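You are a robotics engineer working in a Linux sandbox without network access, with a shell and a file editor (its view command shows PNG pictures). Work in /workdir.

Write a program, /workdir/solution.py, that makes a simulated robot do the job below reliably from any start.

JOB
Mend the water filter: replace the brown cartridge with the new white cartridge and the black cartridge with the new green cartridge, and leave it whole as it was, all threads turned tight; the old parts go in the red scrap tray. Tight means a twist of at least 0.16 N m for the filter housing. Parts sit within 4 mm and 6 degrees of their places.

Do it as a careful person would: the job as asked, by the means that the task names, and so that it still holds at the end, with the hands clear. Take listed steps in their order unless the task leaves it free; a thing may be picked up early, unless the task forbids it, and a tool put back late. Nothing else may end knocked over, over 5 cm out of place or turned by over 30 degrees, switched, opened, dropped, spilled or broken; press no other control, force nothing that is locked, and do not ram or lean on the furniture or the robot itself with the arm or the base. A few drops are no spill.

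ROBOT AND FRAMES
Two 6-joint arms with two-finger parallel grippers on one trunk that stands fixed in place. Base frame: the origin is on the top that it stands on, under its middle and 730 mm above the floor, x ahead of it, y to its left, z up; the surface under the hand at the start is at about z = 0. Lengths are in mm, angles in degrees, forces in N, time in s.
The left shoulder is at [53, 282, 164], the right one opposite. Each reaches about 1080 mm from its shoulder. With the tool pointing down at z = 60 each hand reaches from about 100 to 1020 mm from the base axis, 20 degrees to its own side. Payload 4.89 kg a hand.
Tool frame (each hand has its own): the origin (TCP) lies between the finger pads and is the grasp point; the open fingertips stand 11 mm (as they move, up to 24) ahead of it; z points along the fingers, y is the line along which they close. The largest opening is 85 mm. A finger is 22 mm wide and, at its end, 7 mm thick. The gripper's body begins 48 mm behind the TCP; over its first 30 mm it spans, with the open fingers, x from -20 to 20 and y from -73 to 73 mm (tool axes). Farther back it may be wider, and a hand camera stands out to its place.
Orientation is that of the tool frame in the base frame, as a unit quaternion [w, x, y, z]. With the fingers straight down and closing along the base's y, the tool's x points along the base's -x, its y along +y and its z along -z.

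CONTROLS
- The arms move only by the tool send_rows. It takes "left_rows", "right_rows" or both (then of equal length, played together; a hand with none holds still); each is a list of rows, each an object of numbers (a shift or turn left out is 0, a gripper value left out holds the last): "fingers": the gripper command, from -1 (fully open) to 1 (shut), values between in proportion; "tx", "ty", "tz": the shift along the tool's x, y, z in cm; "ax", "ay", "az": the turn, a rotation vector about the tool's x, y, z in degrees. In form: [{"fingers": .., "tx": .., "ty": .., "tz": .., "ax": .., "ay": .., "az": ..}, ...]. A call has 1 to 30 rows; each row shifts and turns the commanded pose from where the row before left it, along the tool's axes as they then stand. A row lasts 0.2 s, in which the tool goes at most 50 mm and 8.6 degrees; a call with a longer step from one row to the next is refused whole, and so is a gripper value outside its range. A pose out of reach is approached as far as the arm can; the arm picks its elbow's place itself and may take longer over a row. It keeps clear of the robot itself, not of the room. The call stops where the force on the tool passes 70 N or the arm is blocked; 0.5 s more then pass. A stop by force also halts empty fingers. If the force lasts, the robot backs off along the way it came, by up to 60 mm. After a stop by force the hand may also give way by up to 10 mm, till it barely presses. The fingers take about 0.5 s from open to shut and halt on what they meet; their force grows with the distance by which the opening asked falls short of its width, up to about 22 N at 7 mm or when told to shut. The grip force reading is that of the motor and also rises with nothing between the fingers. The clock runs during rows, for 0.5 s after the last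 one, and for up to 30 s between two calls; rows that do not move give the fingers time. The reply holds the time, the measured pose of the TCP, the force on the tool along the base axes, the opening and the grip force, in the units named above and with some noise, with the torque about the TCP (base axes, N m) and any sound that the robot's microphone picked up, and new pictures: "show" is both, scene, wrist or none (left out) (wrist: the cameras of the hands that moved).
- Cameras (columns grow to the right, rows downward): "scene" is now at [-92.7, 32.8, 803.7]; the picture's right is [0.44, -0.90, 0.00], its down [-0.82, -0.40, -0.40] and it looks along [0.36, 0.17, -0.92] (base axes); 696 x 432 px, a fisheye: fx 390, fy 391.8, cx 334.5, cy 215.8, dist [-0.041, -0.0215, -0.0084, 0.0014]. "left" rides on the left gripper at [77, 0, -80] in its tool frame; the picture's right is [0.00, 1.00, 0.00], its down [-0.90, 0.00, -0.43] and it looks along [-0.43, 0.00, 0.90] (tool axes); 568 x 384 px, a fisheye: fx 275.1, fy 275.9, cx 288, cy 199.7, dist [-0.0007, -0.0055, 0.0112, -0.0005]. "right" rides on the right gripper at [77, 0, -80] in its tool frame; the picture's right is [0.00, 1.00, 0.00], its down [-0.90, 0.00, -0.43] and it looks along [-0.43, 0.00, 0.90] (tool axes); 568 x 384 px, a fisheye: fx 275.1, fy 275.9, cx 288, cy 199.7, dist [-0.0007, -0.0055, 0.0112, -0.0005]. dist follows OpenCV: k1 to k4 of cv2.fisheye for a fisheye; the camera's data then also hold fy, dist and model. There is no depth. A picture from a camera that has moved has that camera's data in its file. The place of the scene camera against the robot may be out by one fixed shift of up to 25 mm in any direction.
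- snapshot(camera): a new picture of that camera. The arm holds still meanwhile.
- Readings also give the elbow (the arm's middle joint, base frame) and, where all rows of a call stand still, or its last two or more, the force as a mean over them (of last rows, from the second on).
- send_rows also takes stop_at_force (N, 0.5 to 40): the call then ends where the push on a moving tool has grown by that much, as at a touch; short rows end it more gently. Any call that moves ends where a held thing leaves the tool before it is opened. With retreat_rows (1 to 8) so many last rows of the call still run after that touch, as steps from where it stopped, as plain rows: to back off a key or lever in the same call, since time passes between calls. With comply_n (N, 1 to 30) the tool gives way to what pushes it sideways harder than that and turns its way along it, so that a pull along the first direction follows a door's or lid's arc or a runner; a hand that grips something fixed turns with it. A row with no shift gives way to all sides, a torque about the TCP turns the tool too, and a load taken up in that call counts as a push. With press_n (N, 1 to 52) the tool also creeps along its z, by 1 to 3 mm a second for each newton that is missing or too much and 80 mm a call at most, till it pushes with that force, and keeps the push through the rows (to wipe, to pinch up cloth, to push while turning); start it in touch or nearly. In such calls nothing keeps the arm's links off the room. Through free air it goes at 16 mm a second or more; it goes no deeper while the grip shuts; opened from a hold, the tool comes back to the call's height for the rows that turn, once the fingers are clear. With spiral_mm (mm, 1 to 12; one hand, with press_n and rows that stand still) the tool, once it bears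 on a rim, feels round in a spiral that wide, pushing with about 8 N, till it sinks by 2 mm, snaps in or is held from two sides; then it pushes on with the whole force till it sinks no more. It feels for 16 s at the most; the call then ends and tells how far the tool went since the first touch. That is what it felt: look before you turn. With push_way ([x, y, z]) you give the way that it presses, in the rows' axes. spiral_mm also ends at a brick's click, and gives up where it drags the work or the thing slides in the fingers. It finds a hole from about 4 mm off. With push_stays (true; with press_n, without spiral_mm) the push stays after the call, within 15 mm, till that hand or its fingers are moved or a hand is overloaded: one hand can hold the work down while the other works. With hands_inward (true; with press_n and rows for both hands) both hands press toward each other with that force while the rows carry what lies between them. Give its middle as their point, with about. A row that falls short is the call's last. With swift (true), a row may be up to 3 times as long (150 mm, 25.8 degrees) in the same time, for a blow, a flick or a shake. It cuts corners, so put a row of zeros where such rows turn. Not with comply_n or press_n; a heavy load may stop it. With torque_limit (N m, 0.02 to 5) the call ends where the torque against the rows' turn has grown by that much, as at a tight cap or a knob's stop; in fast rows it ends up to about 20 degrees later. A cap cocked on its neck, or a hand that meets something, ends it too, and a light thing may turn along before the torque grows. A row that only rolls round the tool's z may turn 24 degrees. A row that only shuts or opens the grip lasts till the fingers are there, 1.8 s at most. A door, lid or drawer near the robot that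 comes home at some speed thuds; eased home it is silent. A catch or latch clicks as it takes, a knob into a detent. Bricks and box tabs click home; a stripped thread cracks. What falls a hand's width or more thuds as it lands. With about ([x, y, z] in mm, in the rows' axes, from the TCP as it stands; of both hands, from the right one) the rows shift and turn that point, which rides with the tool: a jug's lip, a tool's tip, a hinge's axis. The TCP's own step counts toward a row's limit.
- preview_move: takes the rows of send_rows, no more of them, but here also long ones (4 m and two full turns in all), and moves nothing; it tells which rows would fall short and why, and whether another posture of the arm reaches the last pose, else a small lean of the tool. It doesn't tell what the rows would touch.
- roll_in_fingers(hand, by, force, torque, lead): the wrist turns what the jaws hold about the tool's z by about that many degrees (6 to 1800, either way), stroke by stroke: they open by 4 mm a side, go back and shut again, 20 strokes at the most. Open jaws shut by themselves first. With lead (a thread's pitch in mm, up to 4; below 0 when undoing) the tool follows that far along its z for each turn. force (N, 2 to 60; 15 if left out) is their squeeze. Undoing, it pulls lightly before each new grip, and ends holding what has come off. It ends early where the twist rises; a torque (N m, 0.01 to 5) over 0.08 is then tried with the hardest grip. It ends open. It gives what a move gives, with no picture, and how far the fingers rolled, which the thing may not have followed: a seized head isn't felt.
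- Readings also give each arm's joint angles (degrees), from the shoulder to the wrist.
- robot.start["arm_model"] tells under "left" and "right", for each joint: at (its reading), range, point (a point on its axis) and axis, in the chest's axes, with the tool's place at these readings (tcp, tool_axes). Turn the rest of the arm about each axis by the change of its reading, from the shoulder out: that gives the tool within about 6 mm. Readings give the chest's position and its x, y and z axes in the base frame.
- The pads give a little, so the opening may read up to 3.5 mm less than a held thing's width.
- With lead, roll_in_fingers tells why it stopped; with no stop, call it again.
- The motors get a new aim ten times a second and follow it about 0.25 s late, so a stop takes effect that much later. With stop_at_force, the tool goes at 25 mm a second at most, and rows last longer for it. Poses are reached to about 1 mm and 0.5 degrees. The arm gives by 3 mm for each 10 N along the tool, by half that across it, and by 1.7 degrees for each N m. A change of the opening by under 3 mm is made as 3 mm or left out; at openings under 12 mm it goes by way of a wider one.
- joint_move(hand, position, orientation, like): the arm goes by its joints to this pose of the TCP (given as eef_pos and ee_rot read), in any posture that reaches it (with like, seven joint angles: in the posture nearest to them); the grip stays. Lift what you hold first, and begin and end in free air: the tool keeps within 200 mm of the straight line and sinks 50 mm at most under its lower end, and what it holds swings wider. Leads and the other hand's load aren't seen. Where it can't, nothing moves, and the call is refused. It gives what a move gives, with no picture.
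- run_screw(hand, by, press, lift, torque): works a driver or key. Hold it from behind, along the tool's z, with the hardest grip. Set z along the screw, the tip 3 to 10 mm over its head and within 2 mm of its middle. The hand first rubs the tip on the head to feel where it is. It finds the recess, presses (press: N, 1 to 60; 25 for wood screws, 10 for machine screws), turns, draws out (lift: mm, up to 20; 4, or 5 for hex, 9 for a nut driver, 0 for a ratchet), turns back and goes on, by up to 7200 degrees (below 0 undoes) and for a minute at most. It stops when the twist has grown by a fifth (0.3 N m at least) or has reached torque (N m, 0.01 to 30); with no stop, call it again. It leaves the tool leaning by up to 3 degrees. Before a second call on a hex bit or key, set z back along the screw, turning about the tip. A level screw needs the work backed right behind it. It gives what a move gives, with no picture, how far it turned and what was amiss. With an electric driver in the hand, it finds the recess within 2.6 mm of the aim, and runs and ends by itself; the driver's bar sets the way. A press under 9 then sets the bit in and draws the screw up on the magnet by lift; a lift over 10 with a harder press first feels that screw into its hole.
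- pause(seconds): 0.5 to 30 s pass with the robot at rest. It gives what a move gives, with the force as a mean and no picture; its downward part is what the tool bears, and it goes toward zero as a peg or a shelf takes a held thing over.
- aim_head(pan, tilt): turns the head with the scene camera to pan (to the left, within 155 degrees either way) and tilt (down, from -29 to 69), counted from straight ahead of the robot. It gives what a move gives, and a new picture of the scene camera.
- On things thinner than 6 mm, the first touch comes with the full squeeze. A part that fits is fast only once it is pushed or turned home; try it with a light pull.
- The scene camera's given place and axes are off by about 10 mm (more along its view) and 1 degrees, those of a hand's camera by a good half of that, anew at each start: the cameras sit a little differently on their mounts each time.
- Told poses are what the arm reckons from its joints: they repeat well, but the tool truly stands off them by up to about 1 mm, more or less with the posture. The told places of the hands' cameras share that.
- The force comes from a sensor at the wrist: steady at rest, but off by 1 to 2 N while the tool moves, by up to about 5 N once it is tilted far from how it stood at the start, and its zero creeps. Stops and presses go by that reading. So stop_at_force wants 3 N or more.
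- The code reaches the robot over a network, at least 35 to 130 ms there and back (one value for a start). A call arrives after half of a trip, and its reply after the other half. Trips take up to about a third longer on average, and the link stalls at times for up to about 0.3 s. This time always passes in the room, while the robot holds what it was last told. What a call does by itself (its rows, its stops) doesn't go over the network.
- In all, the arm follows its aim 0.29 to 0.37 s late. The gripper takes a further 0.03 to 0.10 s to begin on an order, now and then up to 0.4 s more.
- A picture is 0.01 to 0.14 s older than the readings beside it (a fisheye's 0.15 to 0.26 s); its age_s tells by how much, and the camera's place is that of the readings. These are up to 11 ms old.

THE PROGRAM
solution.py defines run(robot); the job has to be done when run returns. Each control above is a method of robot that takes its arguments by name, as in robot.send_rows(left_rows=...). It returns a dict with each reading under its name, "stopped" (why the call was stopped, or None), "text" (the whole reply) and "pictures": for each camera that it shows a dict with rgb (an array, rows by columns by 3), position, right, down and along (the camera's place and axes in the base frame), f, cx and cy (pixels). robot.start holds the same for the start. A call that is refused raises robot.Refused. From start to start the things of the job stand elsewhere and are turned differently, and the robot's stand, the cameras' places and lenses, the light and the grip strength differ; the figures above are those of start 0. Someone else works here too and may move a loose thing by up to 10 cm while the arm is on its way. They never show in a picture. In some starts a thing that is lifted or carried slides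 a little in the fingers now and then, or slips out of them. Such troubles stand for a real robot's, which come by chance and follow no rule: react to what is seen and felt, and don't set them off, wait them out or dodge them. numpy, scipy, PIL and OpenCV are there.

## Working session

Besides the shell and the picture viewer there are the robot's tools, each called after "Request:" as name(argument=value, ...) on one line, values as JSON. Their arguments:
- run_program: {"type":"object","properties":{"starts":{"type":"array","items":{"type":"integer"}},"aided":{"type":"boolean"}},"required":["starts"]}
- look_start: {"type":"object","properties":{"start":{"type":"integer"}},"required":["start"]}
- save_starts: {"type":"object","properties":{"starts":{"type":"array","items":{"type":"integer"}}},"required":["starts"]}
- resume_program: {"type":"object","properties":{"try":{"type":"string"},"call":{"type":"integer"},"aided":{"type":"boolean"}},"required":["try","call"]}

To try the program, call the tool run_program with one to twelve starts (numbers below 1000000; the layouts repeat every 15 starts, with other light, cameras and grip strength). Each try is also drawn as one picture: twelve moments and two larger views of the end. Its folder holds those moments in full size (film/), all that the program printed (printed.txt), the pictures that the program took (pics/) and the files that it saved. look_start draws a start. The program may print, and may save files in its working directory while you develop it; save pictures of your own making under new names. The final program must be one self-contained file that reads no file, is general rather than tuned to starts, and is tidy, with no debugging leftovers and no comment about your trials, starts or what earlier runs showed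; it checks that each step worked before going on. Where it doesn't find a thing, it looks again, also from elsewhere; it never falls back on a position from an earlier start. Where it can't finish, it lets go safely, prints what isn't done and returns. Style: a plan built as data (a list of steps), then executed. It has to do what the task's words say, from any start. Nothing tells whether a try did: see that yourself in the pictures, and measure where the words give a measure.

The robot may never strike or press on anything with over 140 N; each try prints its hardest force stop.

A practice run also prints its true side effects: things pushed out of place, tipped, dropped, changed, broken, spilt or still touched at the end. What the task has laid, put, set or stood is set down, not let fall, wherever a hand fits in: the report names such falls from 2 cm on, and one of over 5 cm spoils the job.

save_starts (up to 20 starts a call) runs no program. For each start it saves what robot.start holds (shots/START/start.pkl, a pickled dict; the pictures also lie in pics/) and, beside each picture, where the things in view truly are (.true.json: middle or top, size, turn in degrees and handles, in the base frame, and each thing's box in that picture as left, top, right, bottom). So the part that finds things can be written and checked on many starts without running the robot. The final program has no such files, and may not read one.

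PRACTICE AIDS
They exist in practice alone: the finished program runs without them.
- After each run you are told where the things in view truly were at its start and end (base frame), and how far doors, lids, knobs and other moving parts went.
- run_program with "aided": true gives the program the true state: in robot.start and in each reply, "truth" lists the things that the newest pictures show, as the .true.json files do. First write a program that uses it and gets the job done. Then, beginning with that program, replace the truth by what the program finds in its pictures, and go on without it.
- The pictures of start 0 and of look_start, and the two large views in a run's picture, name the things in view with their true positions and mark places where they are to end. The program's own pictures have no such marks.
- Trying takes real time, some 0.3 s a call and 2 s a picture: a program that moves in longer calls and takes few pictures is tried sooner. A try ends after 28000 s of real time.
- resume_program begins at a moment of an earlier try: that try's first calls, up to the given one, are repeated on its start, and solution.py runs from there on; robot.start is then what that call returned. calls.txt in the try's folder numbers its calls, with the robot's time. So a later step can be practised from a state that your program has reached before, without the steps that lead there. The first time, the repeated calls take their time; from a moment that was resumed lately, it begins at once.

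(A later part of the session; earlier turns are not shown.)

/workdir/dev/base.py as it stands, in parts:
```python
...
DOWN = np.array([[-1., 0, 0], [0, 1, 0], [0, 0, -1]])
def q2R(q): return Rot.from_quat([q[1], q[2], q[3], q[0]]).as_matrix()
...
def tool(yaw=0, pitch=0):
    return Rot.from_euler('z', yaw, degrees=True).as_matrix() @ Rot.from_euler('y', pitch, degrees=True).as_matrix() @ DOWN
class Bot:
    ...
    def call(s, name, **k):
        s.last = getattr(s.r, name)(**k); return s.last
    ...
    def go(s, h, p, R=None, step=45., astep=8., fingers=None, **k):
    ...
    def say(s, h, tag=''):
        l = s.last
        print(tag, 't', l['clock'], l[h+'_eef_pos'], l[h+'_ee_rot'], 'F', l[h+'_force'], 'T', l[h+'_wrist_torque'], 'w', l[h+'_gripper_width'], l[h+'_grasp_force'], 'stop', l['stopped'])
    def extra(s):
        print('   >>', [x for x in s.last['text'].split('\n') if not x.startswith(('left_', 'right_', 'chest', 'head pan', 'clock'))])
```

Request:
run_program(starts=[0], aided=true)

```text
start 0: the program ran to its end; ended at 17 s after 10 calls; force stops 0; side effects: purifier leaflet is still touched; picture: runs/002_start0/film.png
truly, at the start (base frame, mm): white cartridge middle [592.0, -331.0, 60.0], turned -174.0 degrees; green cartridge middle [461.0, -173.0, 60.0], turned -120.0 degrees; pink cartridge middle [475.0, 125.0, 96.0], turned 90.0 degrees; filter housing middle [475.0, -55.0, 111.0], turned 90.0 degrees; filter housing middle [475.0, 35.0, 111.0], turned 90.0 degrees; filter housing middle [475.0, 125.0, 111.0], turned 90.0 degrees; brown cartridge middle [475.0, -55.0, 96.0], turned 90.0 degrees; black cartridge middle [475.0, 35.0, 96.0], turned 90.0 degrees; purifier scrap top [475.0, 370.0, 16.0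], turned 90.0 degrees; red scrap tray middle [475.0, 370.0, 30.0], turned 90.0 degrees; water filter base middle [475.0, 56.0, 75.0], turned 90.0 degrees; grey board middle [475.0, 55.0, 10.0], turned 90.0 degrees
truly, at the end (base frame, mm): white cartridge middle [592.0, -331.0, 60.0], turned -174.0 degrees; green cartridge middle [461.0, -173.0, 60.0], turned -120.0 degrees; pink cartridge middle [475.0, 125.0, 96.0], turned 90.0 degrees; filter housing middle [475.0, -55.0, 111.0], turned 90.0 degrees; filter housing middle [475.0, 35.0, 111.0], turned 90.0 degrees; filter housing middle [475.0, 125.0, 111.0], turned 90.0 degrees; brown cartridge middle [475.0, -55.0, 96.0], turned 90.0 degrees; black cartridge middle [475.0, 35.0, 96.0], turned 90.0 degrees; purifier scrap top [475.0, 370.0, 16.0], turned 90.0 degrees; water filter base middle [475.0, 56.0, 75.0], turned 90.0 degrees; grey board middle [475.0, 55.0, 10.0], turned 90.0 degrees; red scrap tray middle [475.0, 370.0, 30.0], turned 90.0 degrees; filter leaflet middle [215.0, 127.0, 133.0], turned 89.0 degrees
   >> []
dict_keys(['stopped', 'text', 'clock', 'left_eef_pos', 'left_ee_rot', 'left_force', 'left_wrist_torque', 'left_gripper_width', 'left_grasp_force', 'left_joint angles', 'left_elbow', 'right_eef_pos', 'right_ee_rot', 'right_force', 'right_wrist_torque', 'right_gripper_width', 'right_grasp_force', 'right_joint angles', 'right_elbow', 'chest position', 'chest axes', 'head pan, tilt', 'truth', 'pictures'])
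 t 4.8 [474.9, -55.0, 330.2] [0.001, 0.0, 1.0, -0.001] F [-0.7, 0.6, -0.2] T [-0.07, -0.1, 0.0] w 85.0 0.1 stop None
   >> ["right joints allow a turn about the tool's z of: [140.0, -200.0]"]
 t 6.2 [474.9, -54.8, 229.5] [0.0, 0.0, 1.0, 0.0] F [0.5, 0.0, 0.2] T [0.01, 0.06, 0.03] w 85.0 0.1 stop None
 t 7.3 [520.4, -55.3, 259.9] [0.0, 0.0, 1.0, 0.0] F [-0.5, -0.2, 0.0] T [0.01, -0.09, 0.0] w 85.0 0.1 stop None
 t 8.8 [551.7, -54.8, 329.6] [-0.216, -0.001, 0.976, 0.0] F [0.3, 0.2, -1.9] T [-0.03, 0.14, 0.05] w 85.0 0.1 stop None
 t 10.8 [520.5, -54.9, 331.2] [-0.573, -0.001, 0.82, 0.002] F [1.5, 1.4, -4.7] T [-0.03, 0.7, 0.3] w 85.0 0.0 stop None
   >> ["right joints allow a turn about the tool's z of: [160.0, -180.0]"]
 t 12.1 [439.4, -129.9, 330.2] [-0.611, 0.004, 0.792, 0.0] F [1.6, 2.7, -4.3] T [-0.06, 0.65, 0.49] w 85.0 0.0 stop None
   >> ["right joints allow a turn about the tool's z of: [170.0, -170.0]"]
 t 13.8 [438.7, 29.8, 329.8] [-0.608, -0.003, 0.794, -0.001] F [1.1, 1.2, -5.0] T [-0.01, 0.72, 0.27] w 85.0 0.1 stop None
   >> ["right joints allow a turn about the tool's z of: [160.0, -180.0]"]
 t 16.6 [520.1, -54.9, 330.0] [-0.003, 0.0, 1.0, 0.001] F [-0.6, 0.4, 0.6] T [-0.07, -0.09, -0.01] w 85.0 0.0 stop None
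```

View /workdir/runs/002_start0/film.png

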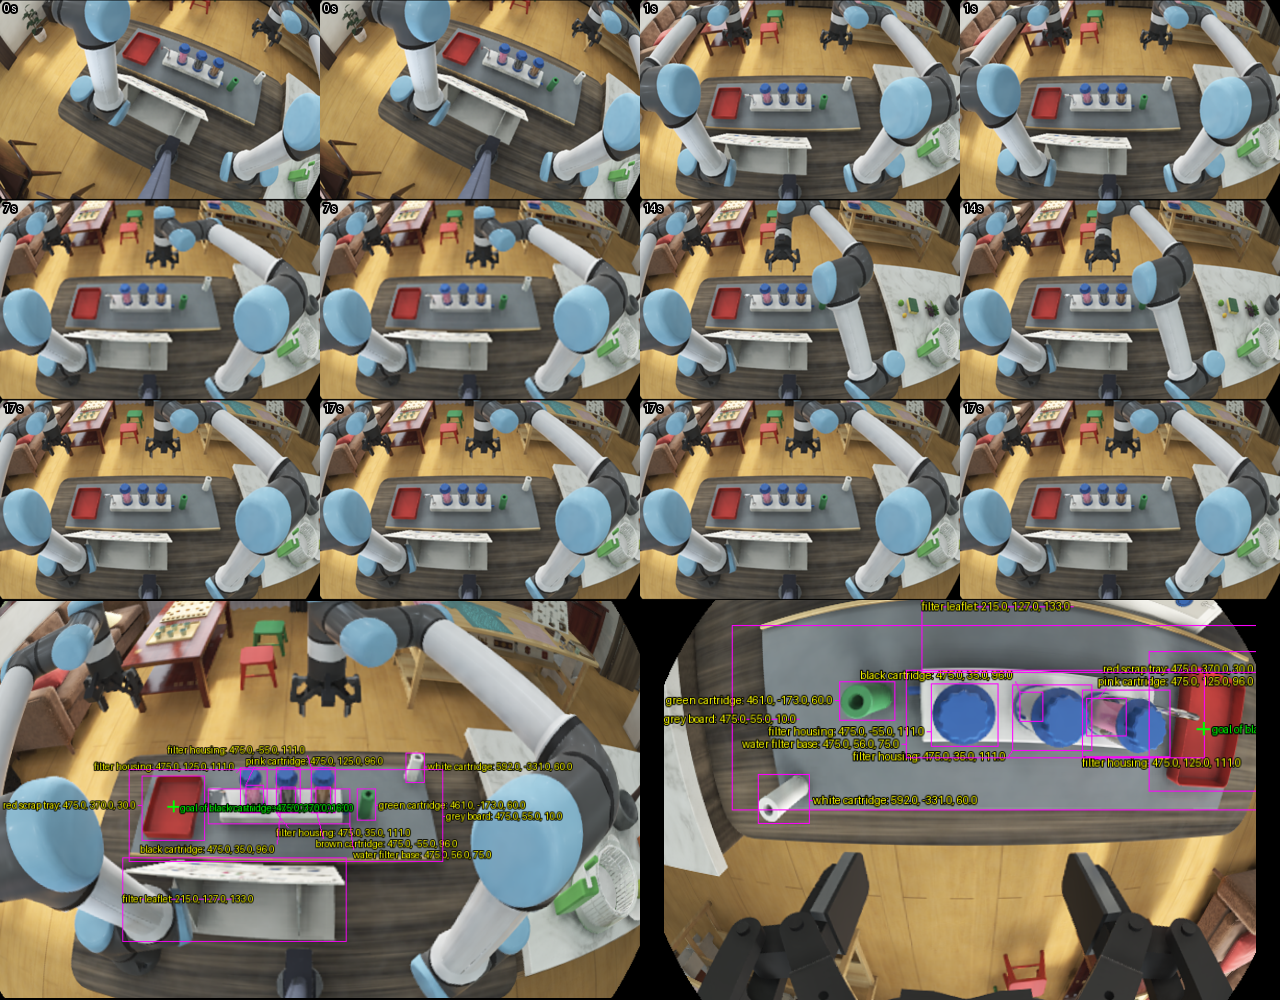

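```bash
cd /workdir; ls runs/002_start0 runs/002_start0/*/; cat runs/002_start0/calls.txt
```

```text
runs/002_start0:
calls.txt
film
film.png
pics
printed.txt
solution.py

runs/002_start0/film/:
00_0s.png
01_0s.png
02_1s.png
03_1s.png
04_7s.png
05_7s.png
06_14s.png
07_14s.png
08_17s.png
09_17s.png
10_17s.png
11_17s.png

runs/002_start0/pics/:
000_left.json
000_left.png
000_right.json
000_right.png
000_scene.json
000_scene.png
001_scene.json
001_scene.png
003_right.json
003_right.png
004_right.json
004_right.png
005_right.json
005_right.png
007_right.json
007_right.png
008_right.json
008_right.png
009_right.json
009_right.png
010_right.json
010_right.png
010_scene.json
010_scene.png
011_right.json
011_right.png
011_scene.json
011_scene.png
1 1.4 s aim_head
2 3.1 s send_rows
3 4.8 s send_rows
4 6.2 s send_rows
5 7.3 s send_rows
6 8.8 s send_rows
7 10.8 s send_rows
8 12.1 s send_rows
9 13.8 s send_rows
10 16.6 s send_rows
```

```bash
cd /workdir; cat > dev/mont.py <<'EOF'
import sys
from PIL import Image
def mont(files,out,cols=2,scale=1.0,crop=None):
    ims=[Image.open(f).convert('RGB') for f in files]
    if crop: ims=[i.crop(crop) for i in ims]
    ims=[i.resize((int(i.width*scale),int(i.height*scale)),Image.LANCZOS) for i in ims]
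    w=max(i.width for i in ims);h=max(i.height for i in ims)
    W=Image.new('RGB',(w*cols,h*((len(ims)+cols-1)//cols)))
    for k,i in enumerate(ims): W.paste(i,((k%cols)*w,(k//cols)*h))
    W.save(out)
if __name__=='__main__':
    import argparse
    a=argparse.ArgumentParser();a.add_argument('files',nargs='+');a.add_argument('-o',default='pics/m.png');a.add_argument('-c',type=int,default=2);a.add_argument('-s',type=float,default=1);a.add_argument('--crop')
    a=a.parse_args(); mont(a.files,a.o,a.c,a.s,tuple(map(int,a.crop.split(','))) if a.crop else None)
EOF
P=runs/002_start0/pics; python3 dev/mont.py $P/003_right.png $P/005_right.png $P/007_right.png $P/008_right.png $P/009_right.png $P/010_right.png -c 2 -s 1.1
```

```text
(no output)
```

View /workdir/pics/m.png

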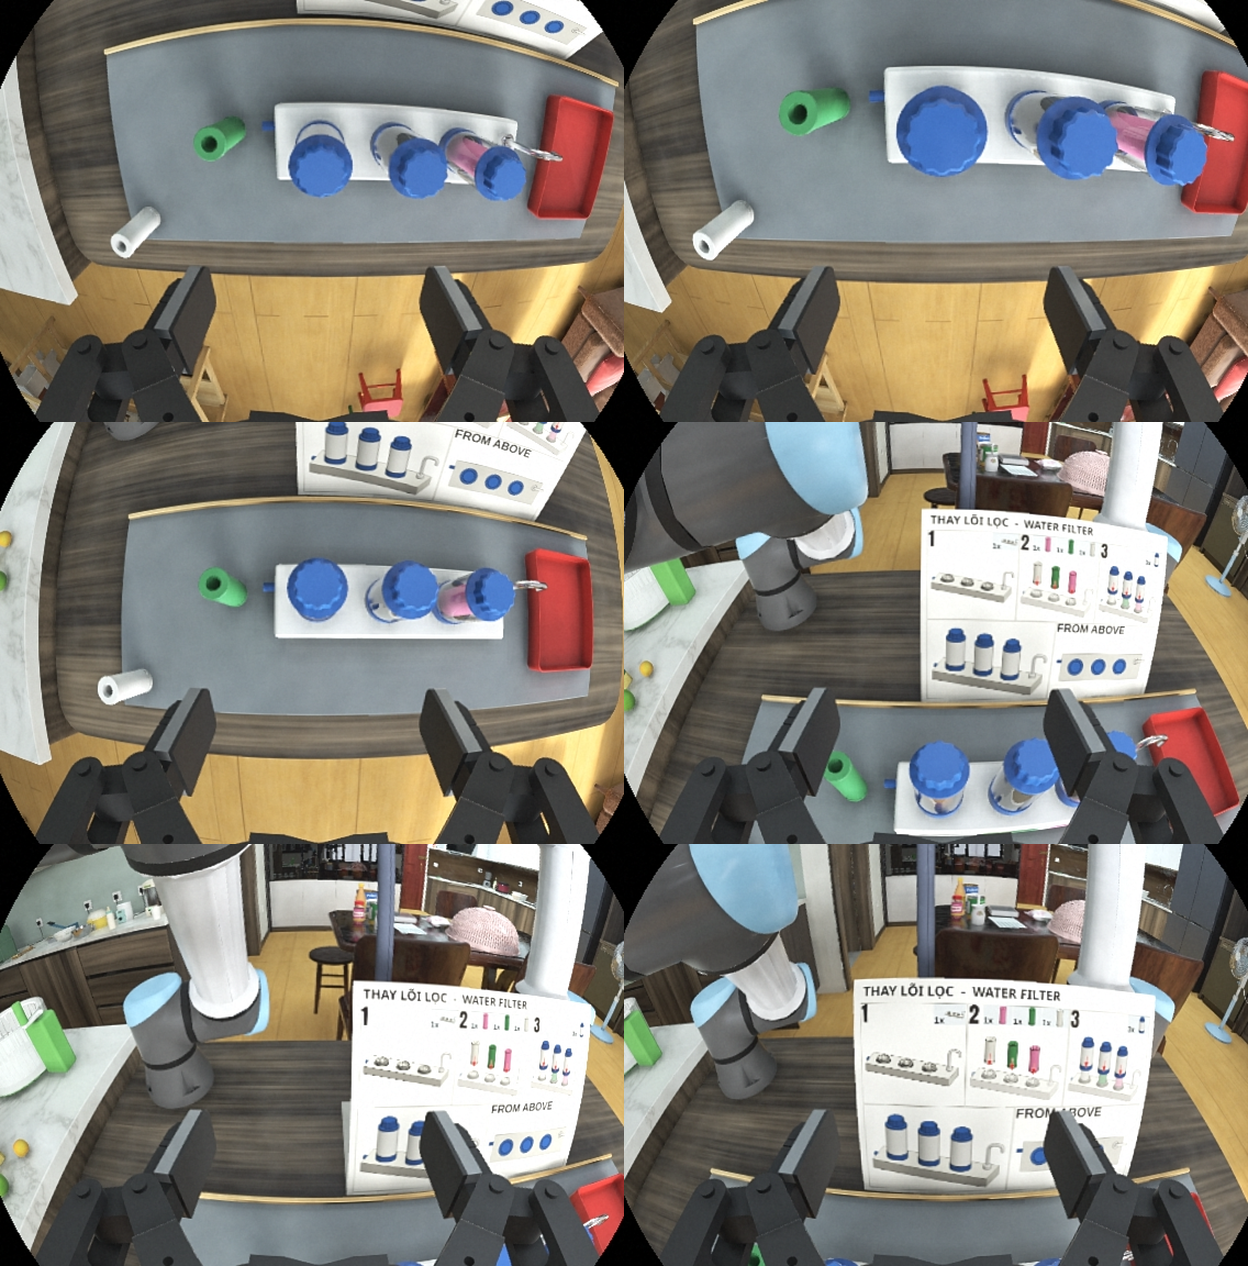

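```bash
cd /workdir; python3 -c "
from PIL import Image
P='runs/002_start0/pics/'
a=Image.open(P+'010_right.png').crop((200,115,490,320)).resize((1015,717),Image.LANCZOS)
b=Image.open(P+'004_right.png')
c=Image.open(P+'001_scene.png').crop((220,170,480,260)).resize((1040,360),Image.LANCZOS)
W=Image.new('RGB',(1040,717+360)); W.paste(a,(0,0)); W.paste(c,(0,717)); W.save('pics/m.png')
b.resize((1136,768),Image.LANCZOS).save('pics/m2.png')
"
```

```text
(no output)
```

View /workdir/pics/m.png

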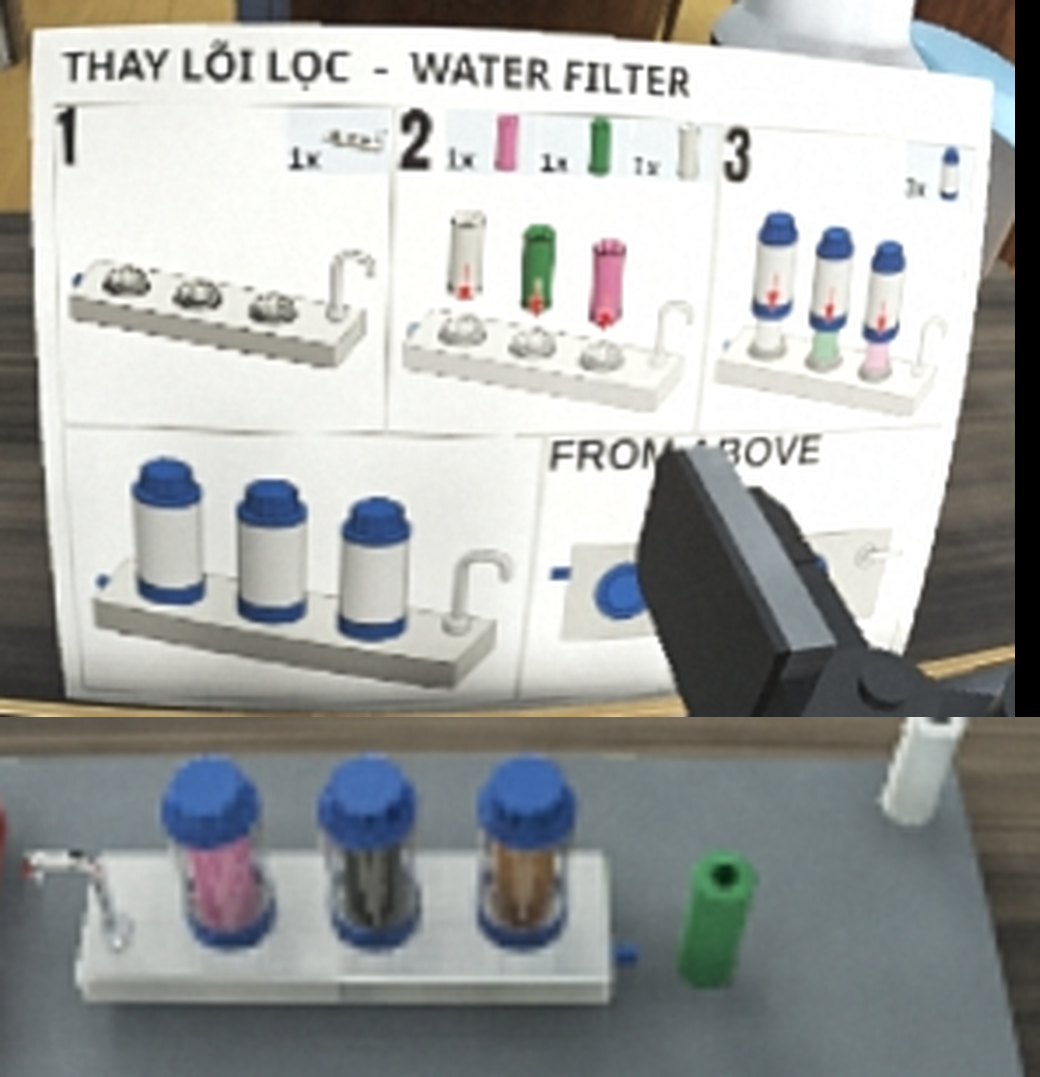

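View /workdir/pics/m2.png

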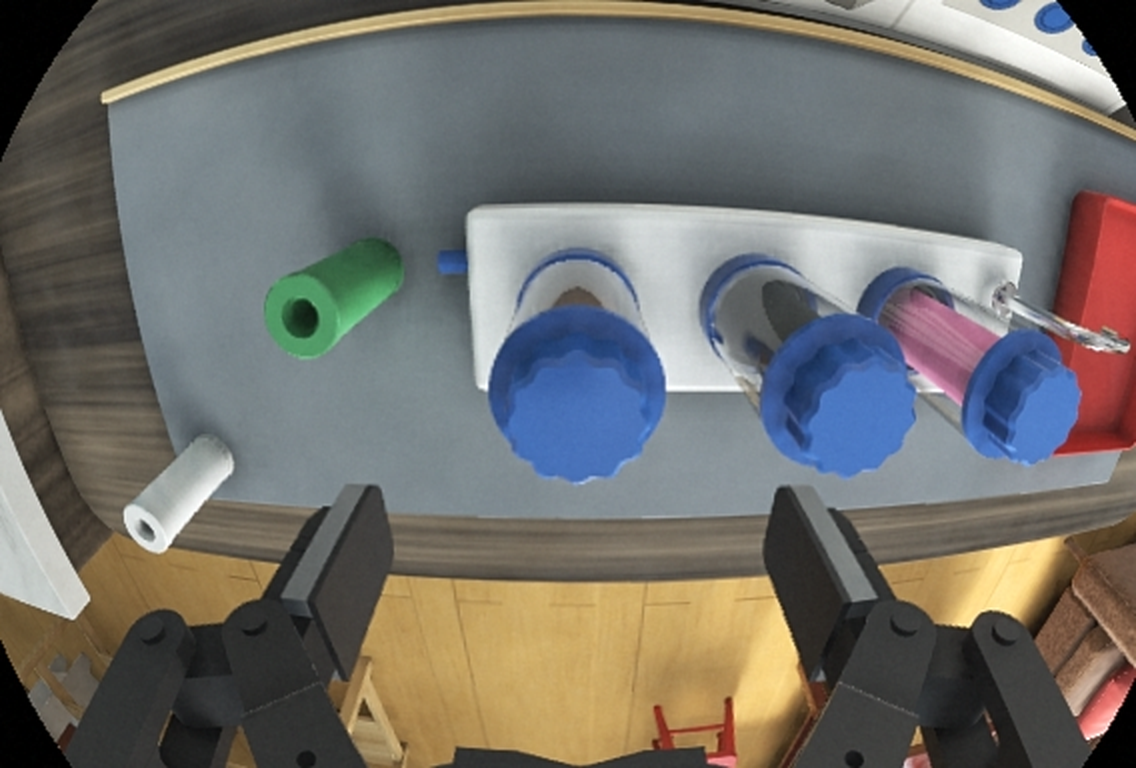

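```bash
cd /workdir; cat dev/base.py > solution.py; cat >> solution.py <<'EOF'

def tr(b, names):
    for t in b.last.get('truth', []):
        if any(n in t['name'] for n in names): print('      ', t['name'], t.get('centre'), t.get('yaw'), t.get('tilt'))
def run(robot):
    b = Bot(robot)
    b.call('aim_head', pan=0, tilt=55)
    h = 'right'
    b.go(h, [580, -55, 300], tool(0, 80)); b.say(h)
    b.go(h, [560, -55, 100], tool(0, 90), show='wrist'); b.say(h)
    b.go(h, [560, -55, 60], tool(0, 70), show='wrist'); b.say(h)
    b.go(h, [580, -55, 260], tool(0, 70)); b.say(h)
    b.go(h, [475, -55, 240], tool(90), fingers=-0.4, show='wrist'); b.say(h); b.extra()
    b.go(h, [475, -55, 178], tool(90), step=10, stop_at_force=5, show='wrist'); b.say(h); b.extra()
    b.call('send_rows', right_rows=[dict(fingers=1)], show='wrist'); b.say(h); b.extra()
    b.call('send_rows', right_rows=[dict(az=-3)]*10, show='wrist'); b.say(h); b.extra(); tr(b, ['housing', 'base'])
    b.call('send_rows', right_rows=[dict(az=-6)]*10, show='wrist'); b.say(h); b.extra(); tr(b, ['housing', 'base'])
    b.call('roll_in_fingers', hand=h, by=-1200, force=40, lead=-3); b.say(h); b.extra()
    b.call('snapshot', camera=h); tr(b, ['housing', 'base'])
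EOF
```

```text
(no output)
```

Request:
run_program(starts=[0], aided=true)

```text
start 0: the program ran to its end; ended at 89 s after 12 calls; force stops 0; side effects: none; picture: runs/003_start0/film.png
truly, at the start (base frame, mm): white cartridge middle [592.0, -331.0, 60.0], turned -174.0 degrees; green cartridge middle [461.0, -173.0, 60.0], turned -120.0 degrees; pink cartridge middle [475.0, 125.0, 96.0], turned 90.0 degrees; filter housing middle [475.0, -55.0, 111.0], turned 90.0 degrees; filter housing middle [475.0, 35.0, 111.0], turned 90.0 degrees; filter housing middle [475.0, 125.0, 111.0], turned 90.0 degrees; brown cartridge middle [475.0, -55.0, 96.0], turned 90.0 degrees; black cartridge middle [475.0, 35.0, 96.0], turned 90.0 degrees; purifier scrap top [475.0, 370.0, 16.0], turned 90.0 degrees; red scrap tray middle [475.0, 370.0, 30.0], turned 90.0 degrees; water filter base middle [475.0, 56.0, 75.0], turned 90.0 degrees; grey board middle [475.0, 55.0, 10.0], turned 90.0 degrees
truly, at the end (base frame, mm): white cartridge middle [592.0, -331.0, 60.0], turned -174.0 degrees; green cartridge middle [461.0, -173.0, 60.0], turned -120.0 degrees; pink cartridge middle [475.0, 125.0, 96.0], turned 90.0 degrees; filter housing middle [474.0, -56.0, 119.0], turned -179.0 degrees; filter housing middle [474.0, 35.0, 111.0], turned 90.0 degrees; filter housing middle [475.0, 125.0, 111.0], turned 90.0 degrees; brown cartridge middle [474.0, -55.0, 96.0], turned 90.0 degrees; black cartridge middle [474.0, 35.0, 96.0], turned 90.0 degrees; purifier scrap top [475.0, 370.0, 16.0], turned 90.0 degrees; water filter base middle [474.0, 56.0, 75.0], turned 90.0 degrees; grey board middle [475.0, 55.0, 10.0], turned 90.0 degrees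; filter leaflet middle [192.0, 130.0, 133.0], turned 88.0 degrees; red scrap tray middle [475.0, 370.0, 30.0], turned 90.0 degrees
 t 3.9 [579.0, -91.7, 307.2] [-0.504, -0.001, 0.864, 0.0] F [1.4, 2.1, -3.5] T [-0.12, 0.53, 0.35] w 85.0 0.1 stop None
 t 5.6 [558.6, -55.0, 99.7] [0.709, -0.001, -0.705, 0.0] F [1.0, 1.9, -6.2] T [0.07, 0.89, 0.41] w 85.0 0.0 stop None
 t 7.0 [560.1, -55.5, 59.8] [-0.575, 0.001, 0.818, 0.0] F [2.1, 2.2, -4.6] T [-0.08, 0.68, 0.41] w 85.0 0.0 stop None
 t 8.9 [575.9, -55.0, 230.1] [-0.57, 0.001, 0.822, 0.001] F [1.2, 1.2, -5.0] T [-0.03, 0.72, 0.27] w 85.0 0.1 stop None
 t 12.4 [474.4, -55.3, 241.1] [-0.002, -0.706, 0.708, 0.002] F [0.5, 0.0, 0.6] T [0.01, 0.05, 0.0] w 59.8 0.1 stop None
   >> ["right joints allow a turn about the tool's z of: [230.0, -110.0]"]
 t 15.7 [474.3, -55.2, 177.4] [-0.001, 0.709, -0.705, 0.001] F [1.0, -0.7, 0.8] T [0.1, 0.14, 0.0] w 59.8 0.0 stop None
   >> ["right joints allow a turn about the tool's z of: [230.0, -110.0]"]
 t 17.5 [475.0, -55.0, 178.1] [-0.001, 0.709, -0.705, 0.001] F [0.3, -0.8, 2.7] T [0.07, 0.02, 0.01] w 42.7 22.6 stop None
   >> ["right joints allow a turn about the tool's z of: [230.0, -110.0]"]
 t 20.2 [475.1, -55.0, 178.4] [-0.002, 0.866, -0.499, 0.001] F [-0.6, -0.1, 3.1] T [-0.08, -0.08, -0.02] w 42.7 21.8 stop None
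   >> ["right joints allow a turn about the tool's z of: [260.0, -80.0]"]
       filter housing [475.0, -55.0, 112.0] 120.0 0
       filter housing [475.0, 35.0, 111.0] 90.0 0
       filter housing [475.0, 125.0, 111.0] 90.0 0
       water filter base [475.0, 56.0, 75.0] 90.0 0
 t 23.0 [475.2, -55.2, 179.1] [-0.001, 1.0, -0.001, 0.001] F [-0.4, -0.7, 5.9] T [-0.05, 0.03, -0.04] w 42.7 21.6 stop None
   >> ["right joints allow a turn about the tool's z of: [320.0, -20.0]"]
       filter housing [475.0, -55.0, 112.0] 180.0 0
       filter housing [475.0, 35.0, 111.0] 90.0 0
       filter housing [475.0, 125.0, 111.0] 90.0 0
       water filter base [475.0, 56.0, 75.0] 90.0 0
 t 88.5 [474.4, -55.5, 186.2] [0.004, 1.0, 0.002, -0.004] F [0.3, -0.5, 0.5] T [0.07, 0.03, 0.0] w 64.0 0.0 stop None
   >> ['fingers rolled: -720.0', 'strokes: 5']
       filter housing [474.0, -56.0, 119.0] -179.0 0
       filter housing [474.0, 35.0, 111.0] 90.0 0
       filter housing [475.0, 125.0, 111.0] 90.0 0
       water filter base [474.0, 56.0, 75.0] 90.0 0
```

```bash
cd /workdir; P=runs/003_start0/pics; ls $P | grep png | tr '\n' ' '; cat runs/003_start0/calls.txt; python3 dev/mont.py $(ls $P/*right.png | sed -n '2p;3p;4p;5p;6p;9p') -c 2 -s 1.1
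```

```text
000_left.png 000_right.png 000_scene.png 001_scene.png 003_right.png 004_right.png 007_right.png 009_right.png 010_right.png 012_right.png 013_right.png 017_right.png 1 1.4 s aim_head
2 3.9 s send_rows
3 5.6 s send_rows
4 7.0 s send_rows
5 8.9 s send_rows
6 12.4 s send_rows
7 15.7 s send_rows
8 17.5 s send_rows
9 20.2 s send_rows
10 23.0 s send_rows
11 88.5 s roll_in_fingers
12 88.6 s snapshot
```

View /workdir/pics/m.png

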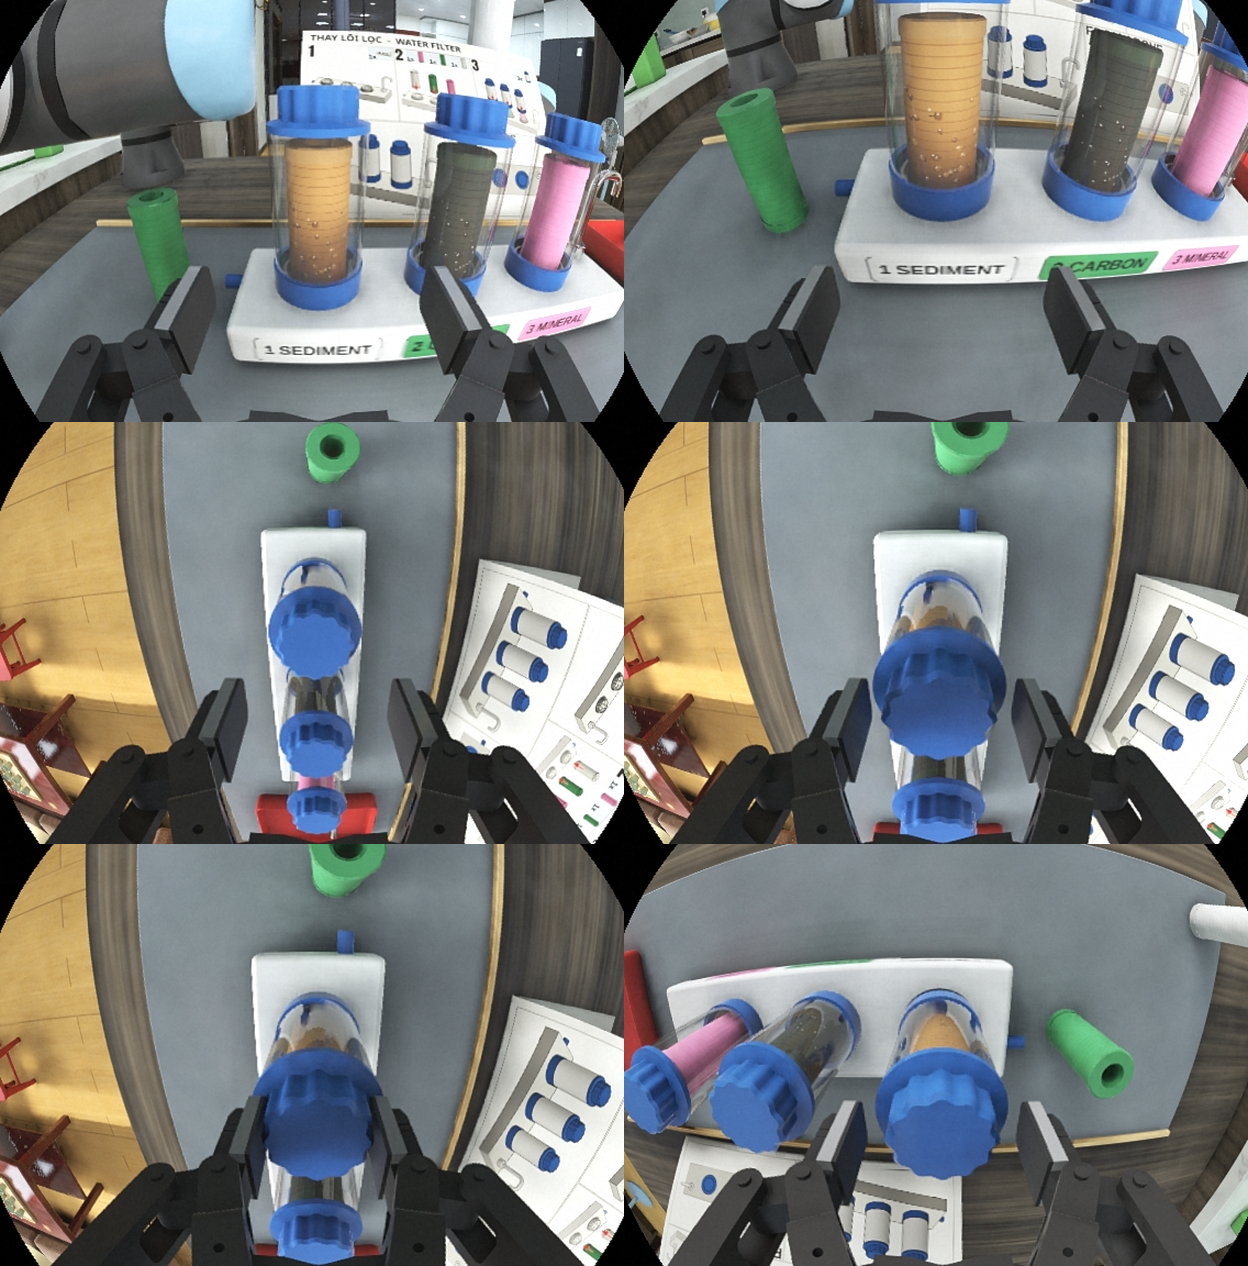

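```bash
cd /workdir; cat dev/base.py > solution.py; cat >> solution.py <<'EOF'

def tr(b, names):
    for t in b.last.get('truth', []):
        if any(n in t['name'] for n in names) and t.get('centre'): print('      ', t['name'], t.get('centre'), t.get('yaw'), t.get('tilt'))
def run(robot):
    b = Bot(robot)
    h = 'right'
    b.go(h, [474.4, -55.3, 184], tool(180), step=10); b.say(h)
    b.go(h, [474.4, -55.3, 184], tool(90), astep=20); b.say(h)
    b.go(h, [474.4, -55.3, 184], tool(0), astep=20); b.say(h)
    b.call('send_rows', right_rows=[dict(fingers=1)]); b.say(h); b.extra()
    for i in range(4):
        b.call('send_rows', right_rows=[dict(tz=-0.1), {}, {}]); b.say(h, 'pull'); b.extra()
    b.call('snapshot', camera=h); tr(b, ['housing', 'base'])
    b.call('send_rows', right_rows=[dict(tz=0.3), {}, {}]); b.say(h, 'back'); b.extra()
    for i in range(4):
        b.call('send_rows', right_rows=[dict(az=-15, tz=-0.0146)]*3+[{}, {}], show='wrist'); b.say(h, 'turn'); b.extra(); tr(b, ['housing'])
    for i in range(4):
        b.call('send_rows', right_rows=[dict(tz=-0.1), {}, {}]); b.say(h, 'pull'); b.extra()
EOF
```

```text
(no output)
```

Request:
resume_program(try="003_start0", call=12, aided=true)

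```text
start 0: the program ran to its end; ended at 114 s after 18 calls; force stops 0; side effects: purifier housing0 is still touched; picture: runs/004_start0/film.png
truly, at the start (base frame, mm): white cartridge middle [592.0, -331.0, 60.0], turned -174.0 degrees; green cartridge middle [461.0, -173.0, 60.0], turned -120.0 degrees; pink cartridge middle [475.0, 125.0, 96.0], turned 90.0 degrees; filter housing middle [475.0, -55.0, 111.0], turned 90.0 degrees; filter housing middle [475.0, 35.0, 111.0], turned 90.0 degrees; filter housing middle [475.0, 125.0, 111.0], turned 90.0 degrees; brown cartridge middle [475.0, -55.0, 96.0], turned 90.0 degrees; black cartridge middle [475.0, 35.0, 96.0], turned 90.0 degrees; purifier scrap top [475.0, 370.0, 16.0], turned 90.0 degrees; red scrap tray middle [475.0, 370.0, 30.0], turned 90.0 degrees; water filter base middle [475.0, 56.0, 75.0], turned 90.0 degrees; grey board middle [475.0, 55.0, 10.0], turned 90.0 degrees
truly, at the end (base frame, mm): white cartridge middle [592.0, -331.0, 60.0], turned -174.0 degrees; green cartridge middle [461.0, -173.0, 60.0], turned -120.0 degrees; pink cartridge middle [475.0, 125.0, 96.0], turned 90.0 degrees; filter housing middle [474.0, -55.0, 122.0], turned 1.0 degrees; filter housing middle [474.0, 35.0, 111.0], turned 90.0 degrees; filter housing middle [475.0, 125.0, 111.0], turned 90.0 degrees; brown cartridge middle [474.0, -55.0, 96.0], turned 90.0 degrees; black cartridge middle [474.0, 35.0, 96.0], turned 90.0 degrees; purifier scrap top [475.0, 370.0, 16.0], turned 90.0 degrees; water filter base middle [474.0, 56.0, 75.0], turned 90.0 degrees; grey board middle [475.0, 55.0, 10.0], turned 90.0 degrees; filter leaflet middle [192.0, 130.0, 133.0], turned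 88.0 degrees; red scrap tray middle [475.0, 370.0, 30.0], turned 90.0 degrees
using [475.0, 125.0, 111.0] 90.0 0
       water filter base [474.0, 56.0, 75.0] 90.0 0
back t 101.5 [474.4, -55.2, 186.2] [0.001, 0.0, 1.0, -0.001] F [-0.8, 0.2, 5.4] T [-0.12, -0.06, 0.0] w 42.7 22.0 stop None
   >> ["right joints allow a turn about the tool's z of: [140.0, -200.0]"]
turn t 103.2 [474.7, -55.1, 186.2] [0.001, -0.384, 0.923, -0.001] F [0.0, 0.0, 4.6] T [0.02, 0.1, -0.01] w 42.7 21.1 stop None
   >> ["right joints allow a turn about the tool's z of: [190.0, -150.0]"]
       filter housing [474.0, -55.0, 119.0] -134.0 0
       filter housing [474.0, 35.0, 111.0] 90.0 0
       filter housing [475.0, 125.0, 111.0] 90.0 0
turn t 104.9 [474.7, -55.1, 186.2] [0.001, 0.71, -0.705, -0.001] F [-0.9, -0.8, 2.5] T [0.03, -0.17, 0.01] w 42.7 21.5 stop None
   >> ["right joints allow a turn about the tool's z of: [230.0, -110.0]"]
       filter housing [474.0, -55.0, 119.0] -88.0 0
       filter housing [474.0, 35.0, 111.0] 90.0 0
       filter housing [475.0, 125.0, 111.0] 90.0 0
turn t 106.6 [474.3, -55.5, 186.2] [0.0, 0.925, -0.381, 0.0] F [-0.1, -0.6, 3.0] T [-0.01, -0.04, 0.0] w 42.7 21.5 stop None
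   >> ["right joints allow a turn about the tool's z of: [280.0, -60.0]"]
       filter housing [474.0, -55.0, 119.0] -44.0 0
       filter housing [474.0, 35.0, 111.0] 90.0 0
       filter housing [475.0, 125.0, 111.0] 90.0 0
turn t 108.3 [474.2, -55.1, 186.2] [0.0, 1.0, 0.002, -0.001] F [-0.2, 0.2, 3.6] T [-0.02, -0.08, 0.0] w 42.7 21.5 stop None
   >> ["right joints allow a turn about the tool's z of: [320.0, -20.0]"]
       filter housing [474.0, -55.0, 119.0] 1.0 0
       filter housing [474.0, 35.0, 111.0] 90.0 0
       filter housing [475.0, 125.0, 111.0] 90.0 0
pull t 109.7 [474.1, -55.1, 186.2] [0.0, 1.0, -0.001, -0.001] F [-0.5, 0.2, 0.7] T [-0.02, -0.07, 0.01] w 42.7 21.9 stop None
   >> ["right joints allow a turn about the tool's z of: [320.0, -20.0]"]
pull t 111.0 [474.4, -54.9, 187.4] [0.0, 1.0, -0.001, -0.001] F [-0.1, 0.3, -0.4] T [-0.06, -0.04, 0.01] w 42.7 21.3 stop None
   >> ["right joints allow a turn about the tool's z of: [320.0, -20.0]"]
pull t 112.3 [474.2, -54.9, 188.1] [0.0, 1.0, -0.001, -0.001] F [-0.4, 0.3, -0.5] T [-0.04, -0.06, 0.01] w 42.7 22.6 stop None
   >> ["right joints allow a turn about the tool's z of: [320.0, -20.0]"]
pull t 113.7 [474.2, -54.9, 188.7] [0.0, 1.0, -0.001, -0.001] F [-0.4, 0.0, -1.0] T [0.0, -0.06, 0.0] w 42.7 21.6 stop None
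   >> ["right joints allow a turn about the tool's z of: [320.0, -20.0]"]
```

```bash
cd /workdir; head -24 runs/004_start0/printed.txt | grep -v '>>'
```

```text
 t 89.5 [474.4, -55.5, 184.4] [0.0, 1.0, 0.002, 0.001] F [0.1, 0.0, 1.0] T [0.0, 0.01, 0.02] w 64.0 0.1 stop None
 t 91.3 [474.4, -55.5, 184.4] [0.001, -0.705, 0.709, 0.0] F [0.0, 0.4, 1.0] T [-0.06, -0.01, 0.01] w 64.0 0.0 stop None
 t 93.0 [474.4, -55.4, 183.2] [0.0, 0.001, 1.0, -0.001] F [0.3, 0.2, 0.7] T [-0.04, 0.03, 0.01] w 64.0 0.1 stop None
 t 94.8 [474.6, -55.3, 186.0] [0.002, 0.0, 1.0, -0.001] F [-0.6, 0.4, 6.6] T [-0.19, -0.14, -0.01] w 42.7 21.3 stop None
pull t 96.1 [474.9, -55.1, 186.0] [0.001, 0.0, 1.0, -0.001] F [-0.9, 0.6, 4.9] T [-0.18, -0.07, -0.01] w 42.7 21.2 stop None
pull t 97.4 [475.0, -55.1, 186.1] [0.0, 0.0, 1.0, -0.001] F [-0.5, 0.8, 2.9] T [-0.18, -0.04, -0.02] w 42.7 21.6 stop None
pull t 98.8 [475.1, -55.1, 186.1] [0.0, 0.0, 1.0, -0.001] F [-0.3, 0.8, 0.4] T [-0.16, -0.1, -0.01] w 42.7 21.7 stop None
pull t 100.1 [474.8, -54.8, 186.9] [-0.001, 0.0, 1.0, -0.001] F [-0.8, 1.0, -0.3] T [-0.15, -0.12, 0.01] w 42.7 21.6 stop None
       filter housing [474.0, -55.0, 120.0] -179.0 0
       filter housing [474.0, 35.0, 111.0] 90.0 0
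       filter housing [475.0, 125.0, 111.0] 90.0 0
       water filter base [474.0, 56.0, 75.0] 90.0 0
back t 101.5 [474.4, -55.2, 186.2] [0.001, 0.0, 1.0, -0.001] F [-0.8, 0.2, 5.4] T [-0.12, -0.06, 0.0] w 42.7 22.0 stop None
turn t 103.2 [474.7, -55.1, 186.2] [0.001, -0.384, 0.923, -0.001] F [0.0, 0.0, 4.6] T [0.02, 0.1, -0.01] w 42.7 21.1 stop None
       filter housing [474.0, -55.0, 119.0] -134.0 0
       filter housing [474.0, 35.0, 111.0] 90.0 0
       filter housing [475.0, 125.0, 111.0] 90.0 0
```

```bash
cd /workdir; cat >> dev/base.py <<'EOF'

class Bot2(Bot):
    """tracks the commanded pose"""
    def __init__(s, robot):
        super().__init__(robot); s.cmd = {h: Bot.pose(s, h) for h in ('left', 'right')}
    def sync(s, h): s.cmd[h] = Bot.pose(s, h)
    def pose(s, h): return s.cmd[h]
    def go(s, h, p, R=None, step=45., astep=8., fingers=None, still=0, **k):
        if R is None: R = s.cmd[h][1]
        rows = s.rows(h, p, R, step, astep, fingers) + [{}]*still
        while rows:
            kk = dict(k)
            if len(rows) > 30: kk.pop('show', None)
            s.call('send_rows', **{h+'_rows': rows[:30]}, **kk); rows = rows[30:]
            if s.last['stopped']: break
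        s.cmd[h] = (np.array(p, float), R)
        if s.last['stopped'] or np.linalg.norm(Bot.pose(s, h)[0]-p) > 6: s.sync(h)
        return s.last
    def grip(s, h, f, **k): return s.call('send_rows', **{h+'_rows': [dict(fingers=f)]}, **k)
    def tr(s, *names):
        for t in s.last.get('truth', []):
            if any(n in t['name'] for n in names) and t.get('centre'): print('      ', t['name'], t.get('centre'), t.get('yaw'), t.get('tilt'))
    def say(s, h, tag=''):
        l = s.last
        ex = [x for x in l['text'].split('\n') if not x.startswith(('left_', 'right_', 'chest', 'head pan', 'clock')) and 'joints allow' not in x]
        R = q2R(l[h+'_ee_rot']) @ DOWN.T
        print(tag, 't', l['clock'], l[h+'_eef_pos'], np.round(Rot.from_matrix(R).as_euler('xyz', degrees=True), 1), 'F', l[h+'_force'], 'T', l[h+'_wrist_torque'], 'w', l[h+'_gripper_width'], l[h+'_grasp_force'], l['stopped'] or '', ex or '')
EOF
cat dev/base.py > solution.py; cat >> solution.py <<'EOF'

def run(robot):
    b = Bot2(robot)
    h = 'right'
    b.go(h, [474.4, -55.2, 290], tool(180), step=15, still=3, show='wrist'); b.say(h, 'lifted'); b.tr('housing', 'brown')
    b.go(h, [474.4, -55.2, 290], tool(90), astep=15); 
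    b.go(h, [580, -55, 290], tool(90), step=25, show='wrist'); b.say(h)
    b.go(h, [580, -55, 155], step=25); b.say(h)
    b.go(h, [580, -55, 130], step=2, stop_at_force=3); b.say(h, 'down')
    b.grip(h, -0.4, show='wrist'); b.say(h, 'open'); b.tr('housing')
    b.go(h, [580, -55, 240], step=25); b.say(h)
    b.go(h, [474.4, -55, 230], show='wrist'); b.say(h)
    b.go(h, [474.4, -55, 135], step=15, show='wrist'); b.say(h)
    b.grip(h, 1, show='wrist'); b.say(h, 'grip')
    for z in range(137, 156, 2):
        b.go(h, [474.4, -55, z], still=2); b.say(h, 'pull')
    b.go(h, [474.4, -55, 200], step=10, show='wrist'); b.say(h); b.tr('brown', 'base')
    b.go(h, [474.4, -55, 280], step=20, show='wrist'); b.say(h)
    b.go(h, [390, -55, 280], step=20); b.say(h)
    b.go(h, [390, -55, 110], step=20); b.say(h)
    b.go(h, [390, -55, 90], step=2, stop_at_force=3); b.say(h, 'down')
    b.grip(h, -0.4, show='wrist'); b.say(h, 'open'); b.tr('brown')
    b.go(h, [390, -55, 230], step=25); b.say(h)
    b.go(h, [474.4, -55, 200], show='wrist'); b.say(h)
    b.go(h, [474.4, -55, 110], show='wrist'); b.say(h)
    b.go(h, [474.4, -95, 130], tool(90) @ Rot.from_euler('y', -25, degrees=True).as_matrix(), show='wrist'); b.say(h)
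    b.go(h, [474.4, -55, 230], tool(90), show='both'); b.say(h)
EOF
```

```text
(no output)
```

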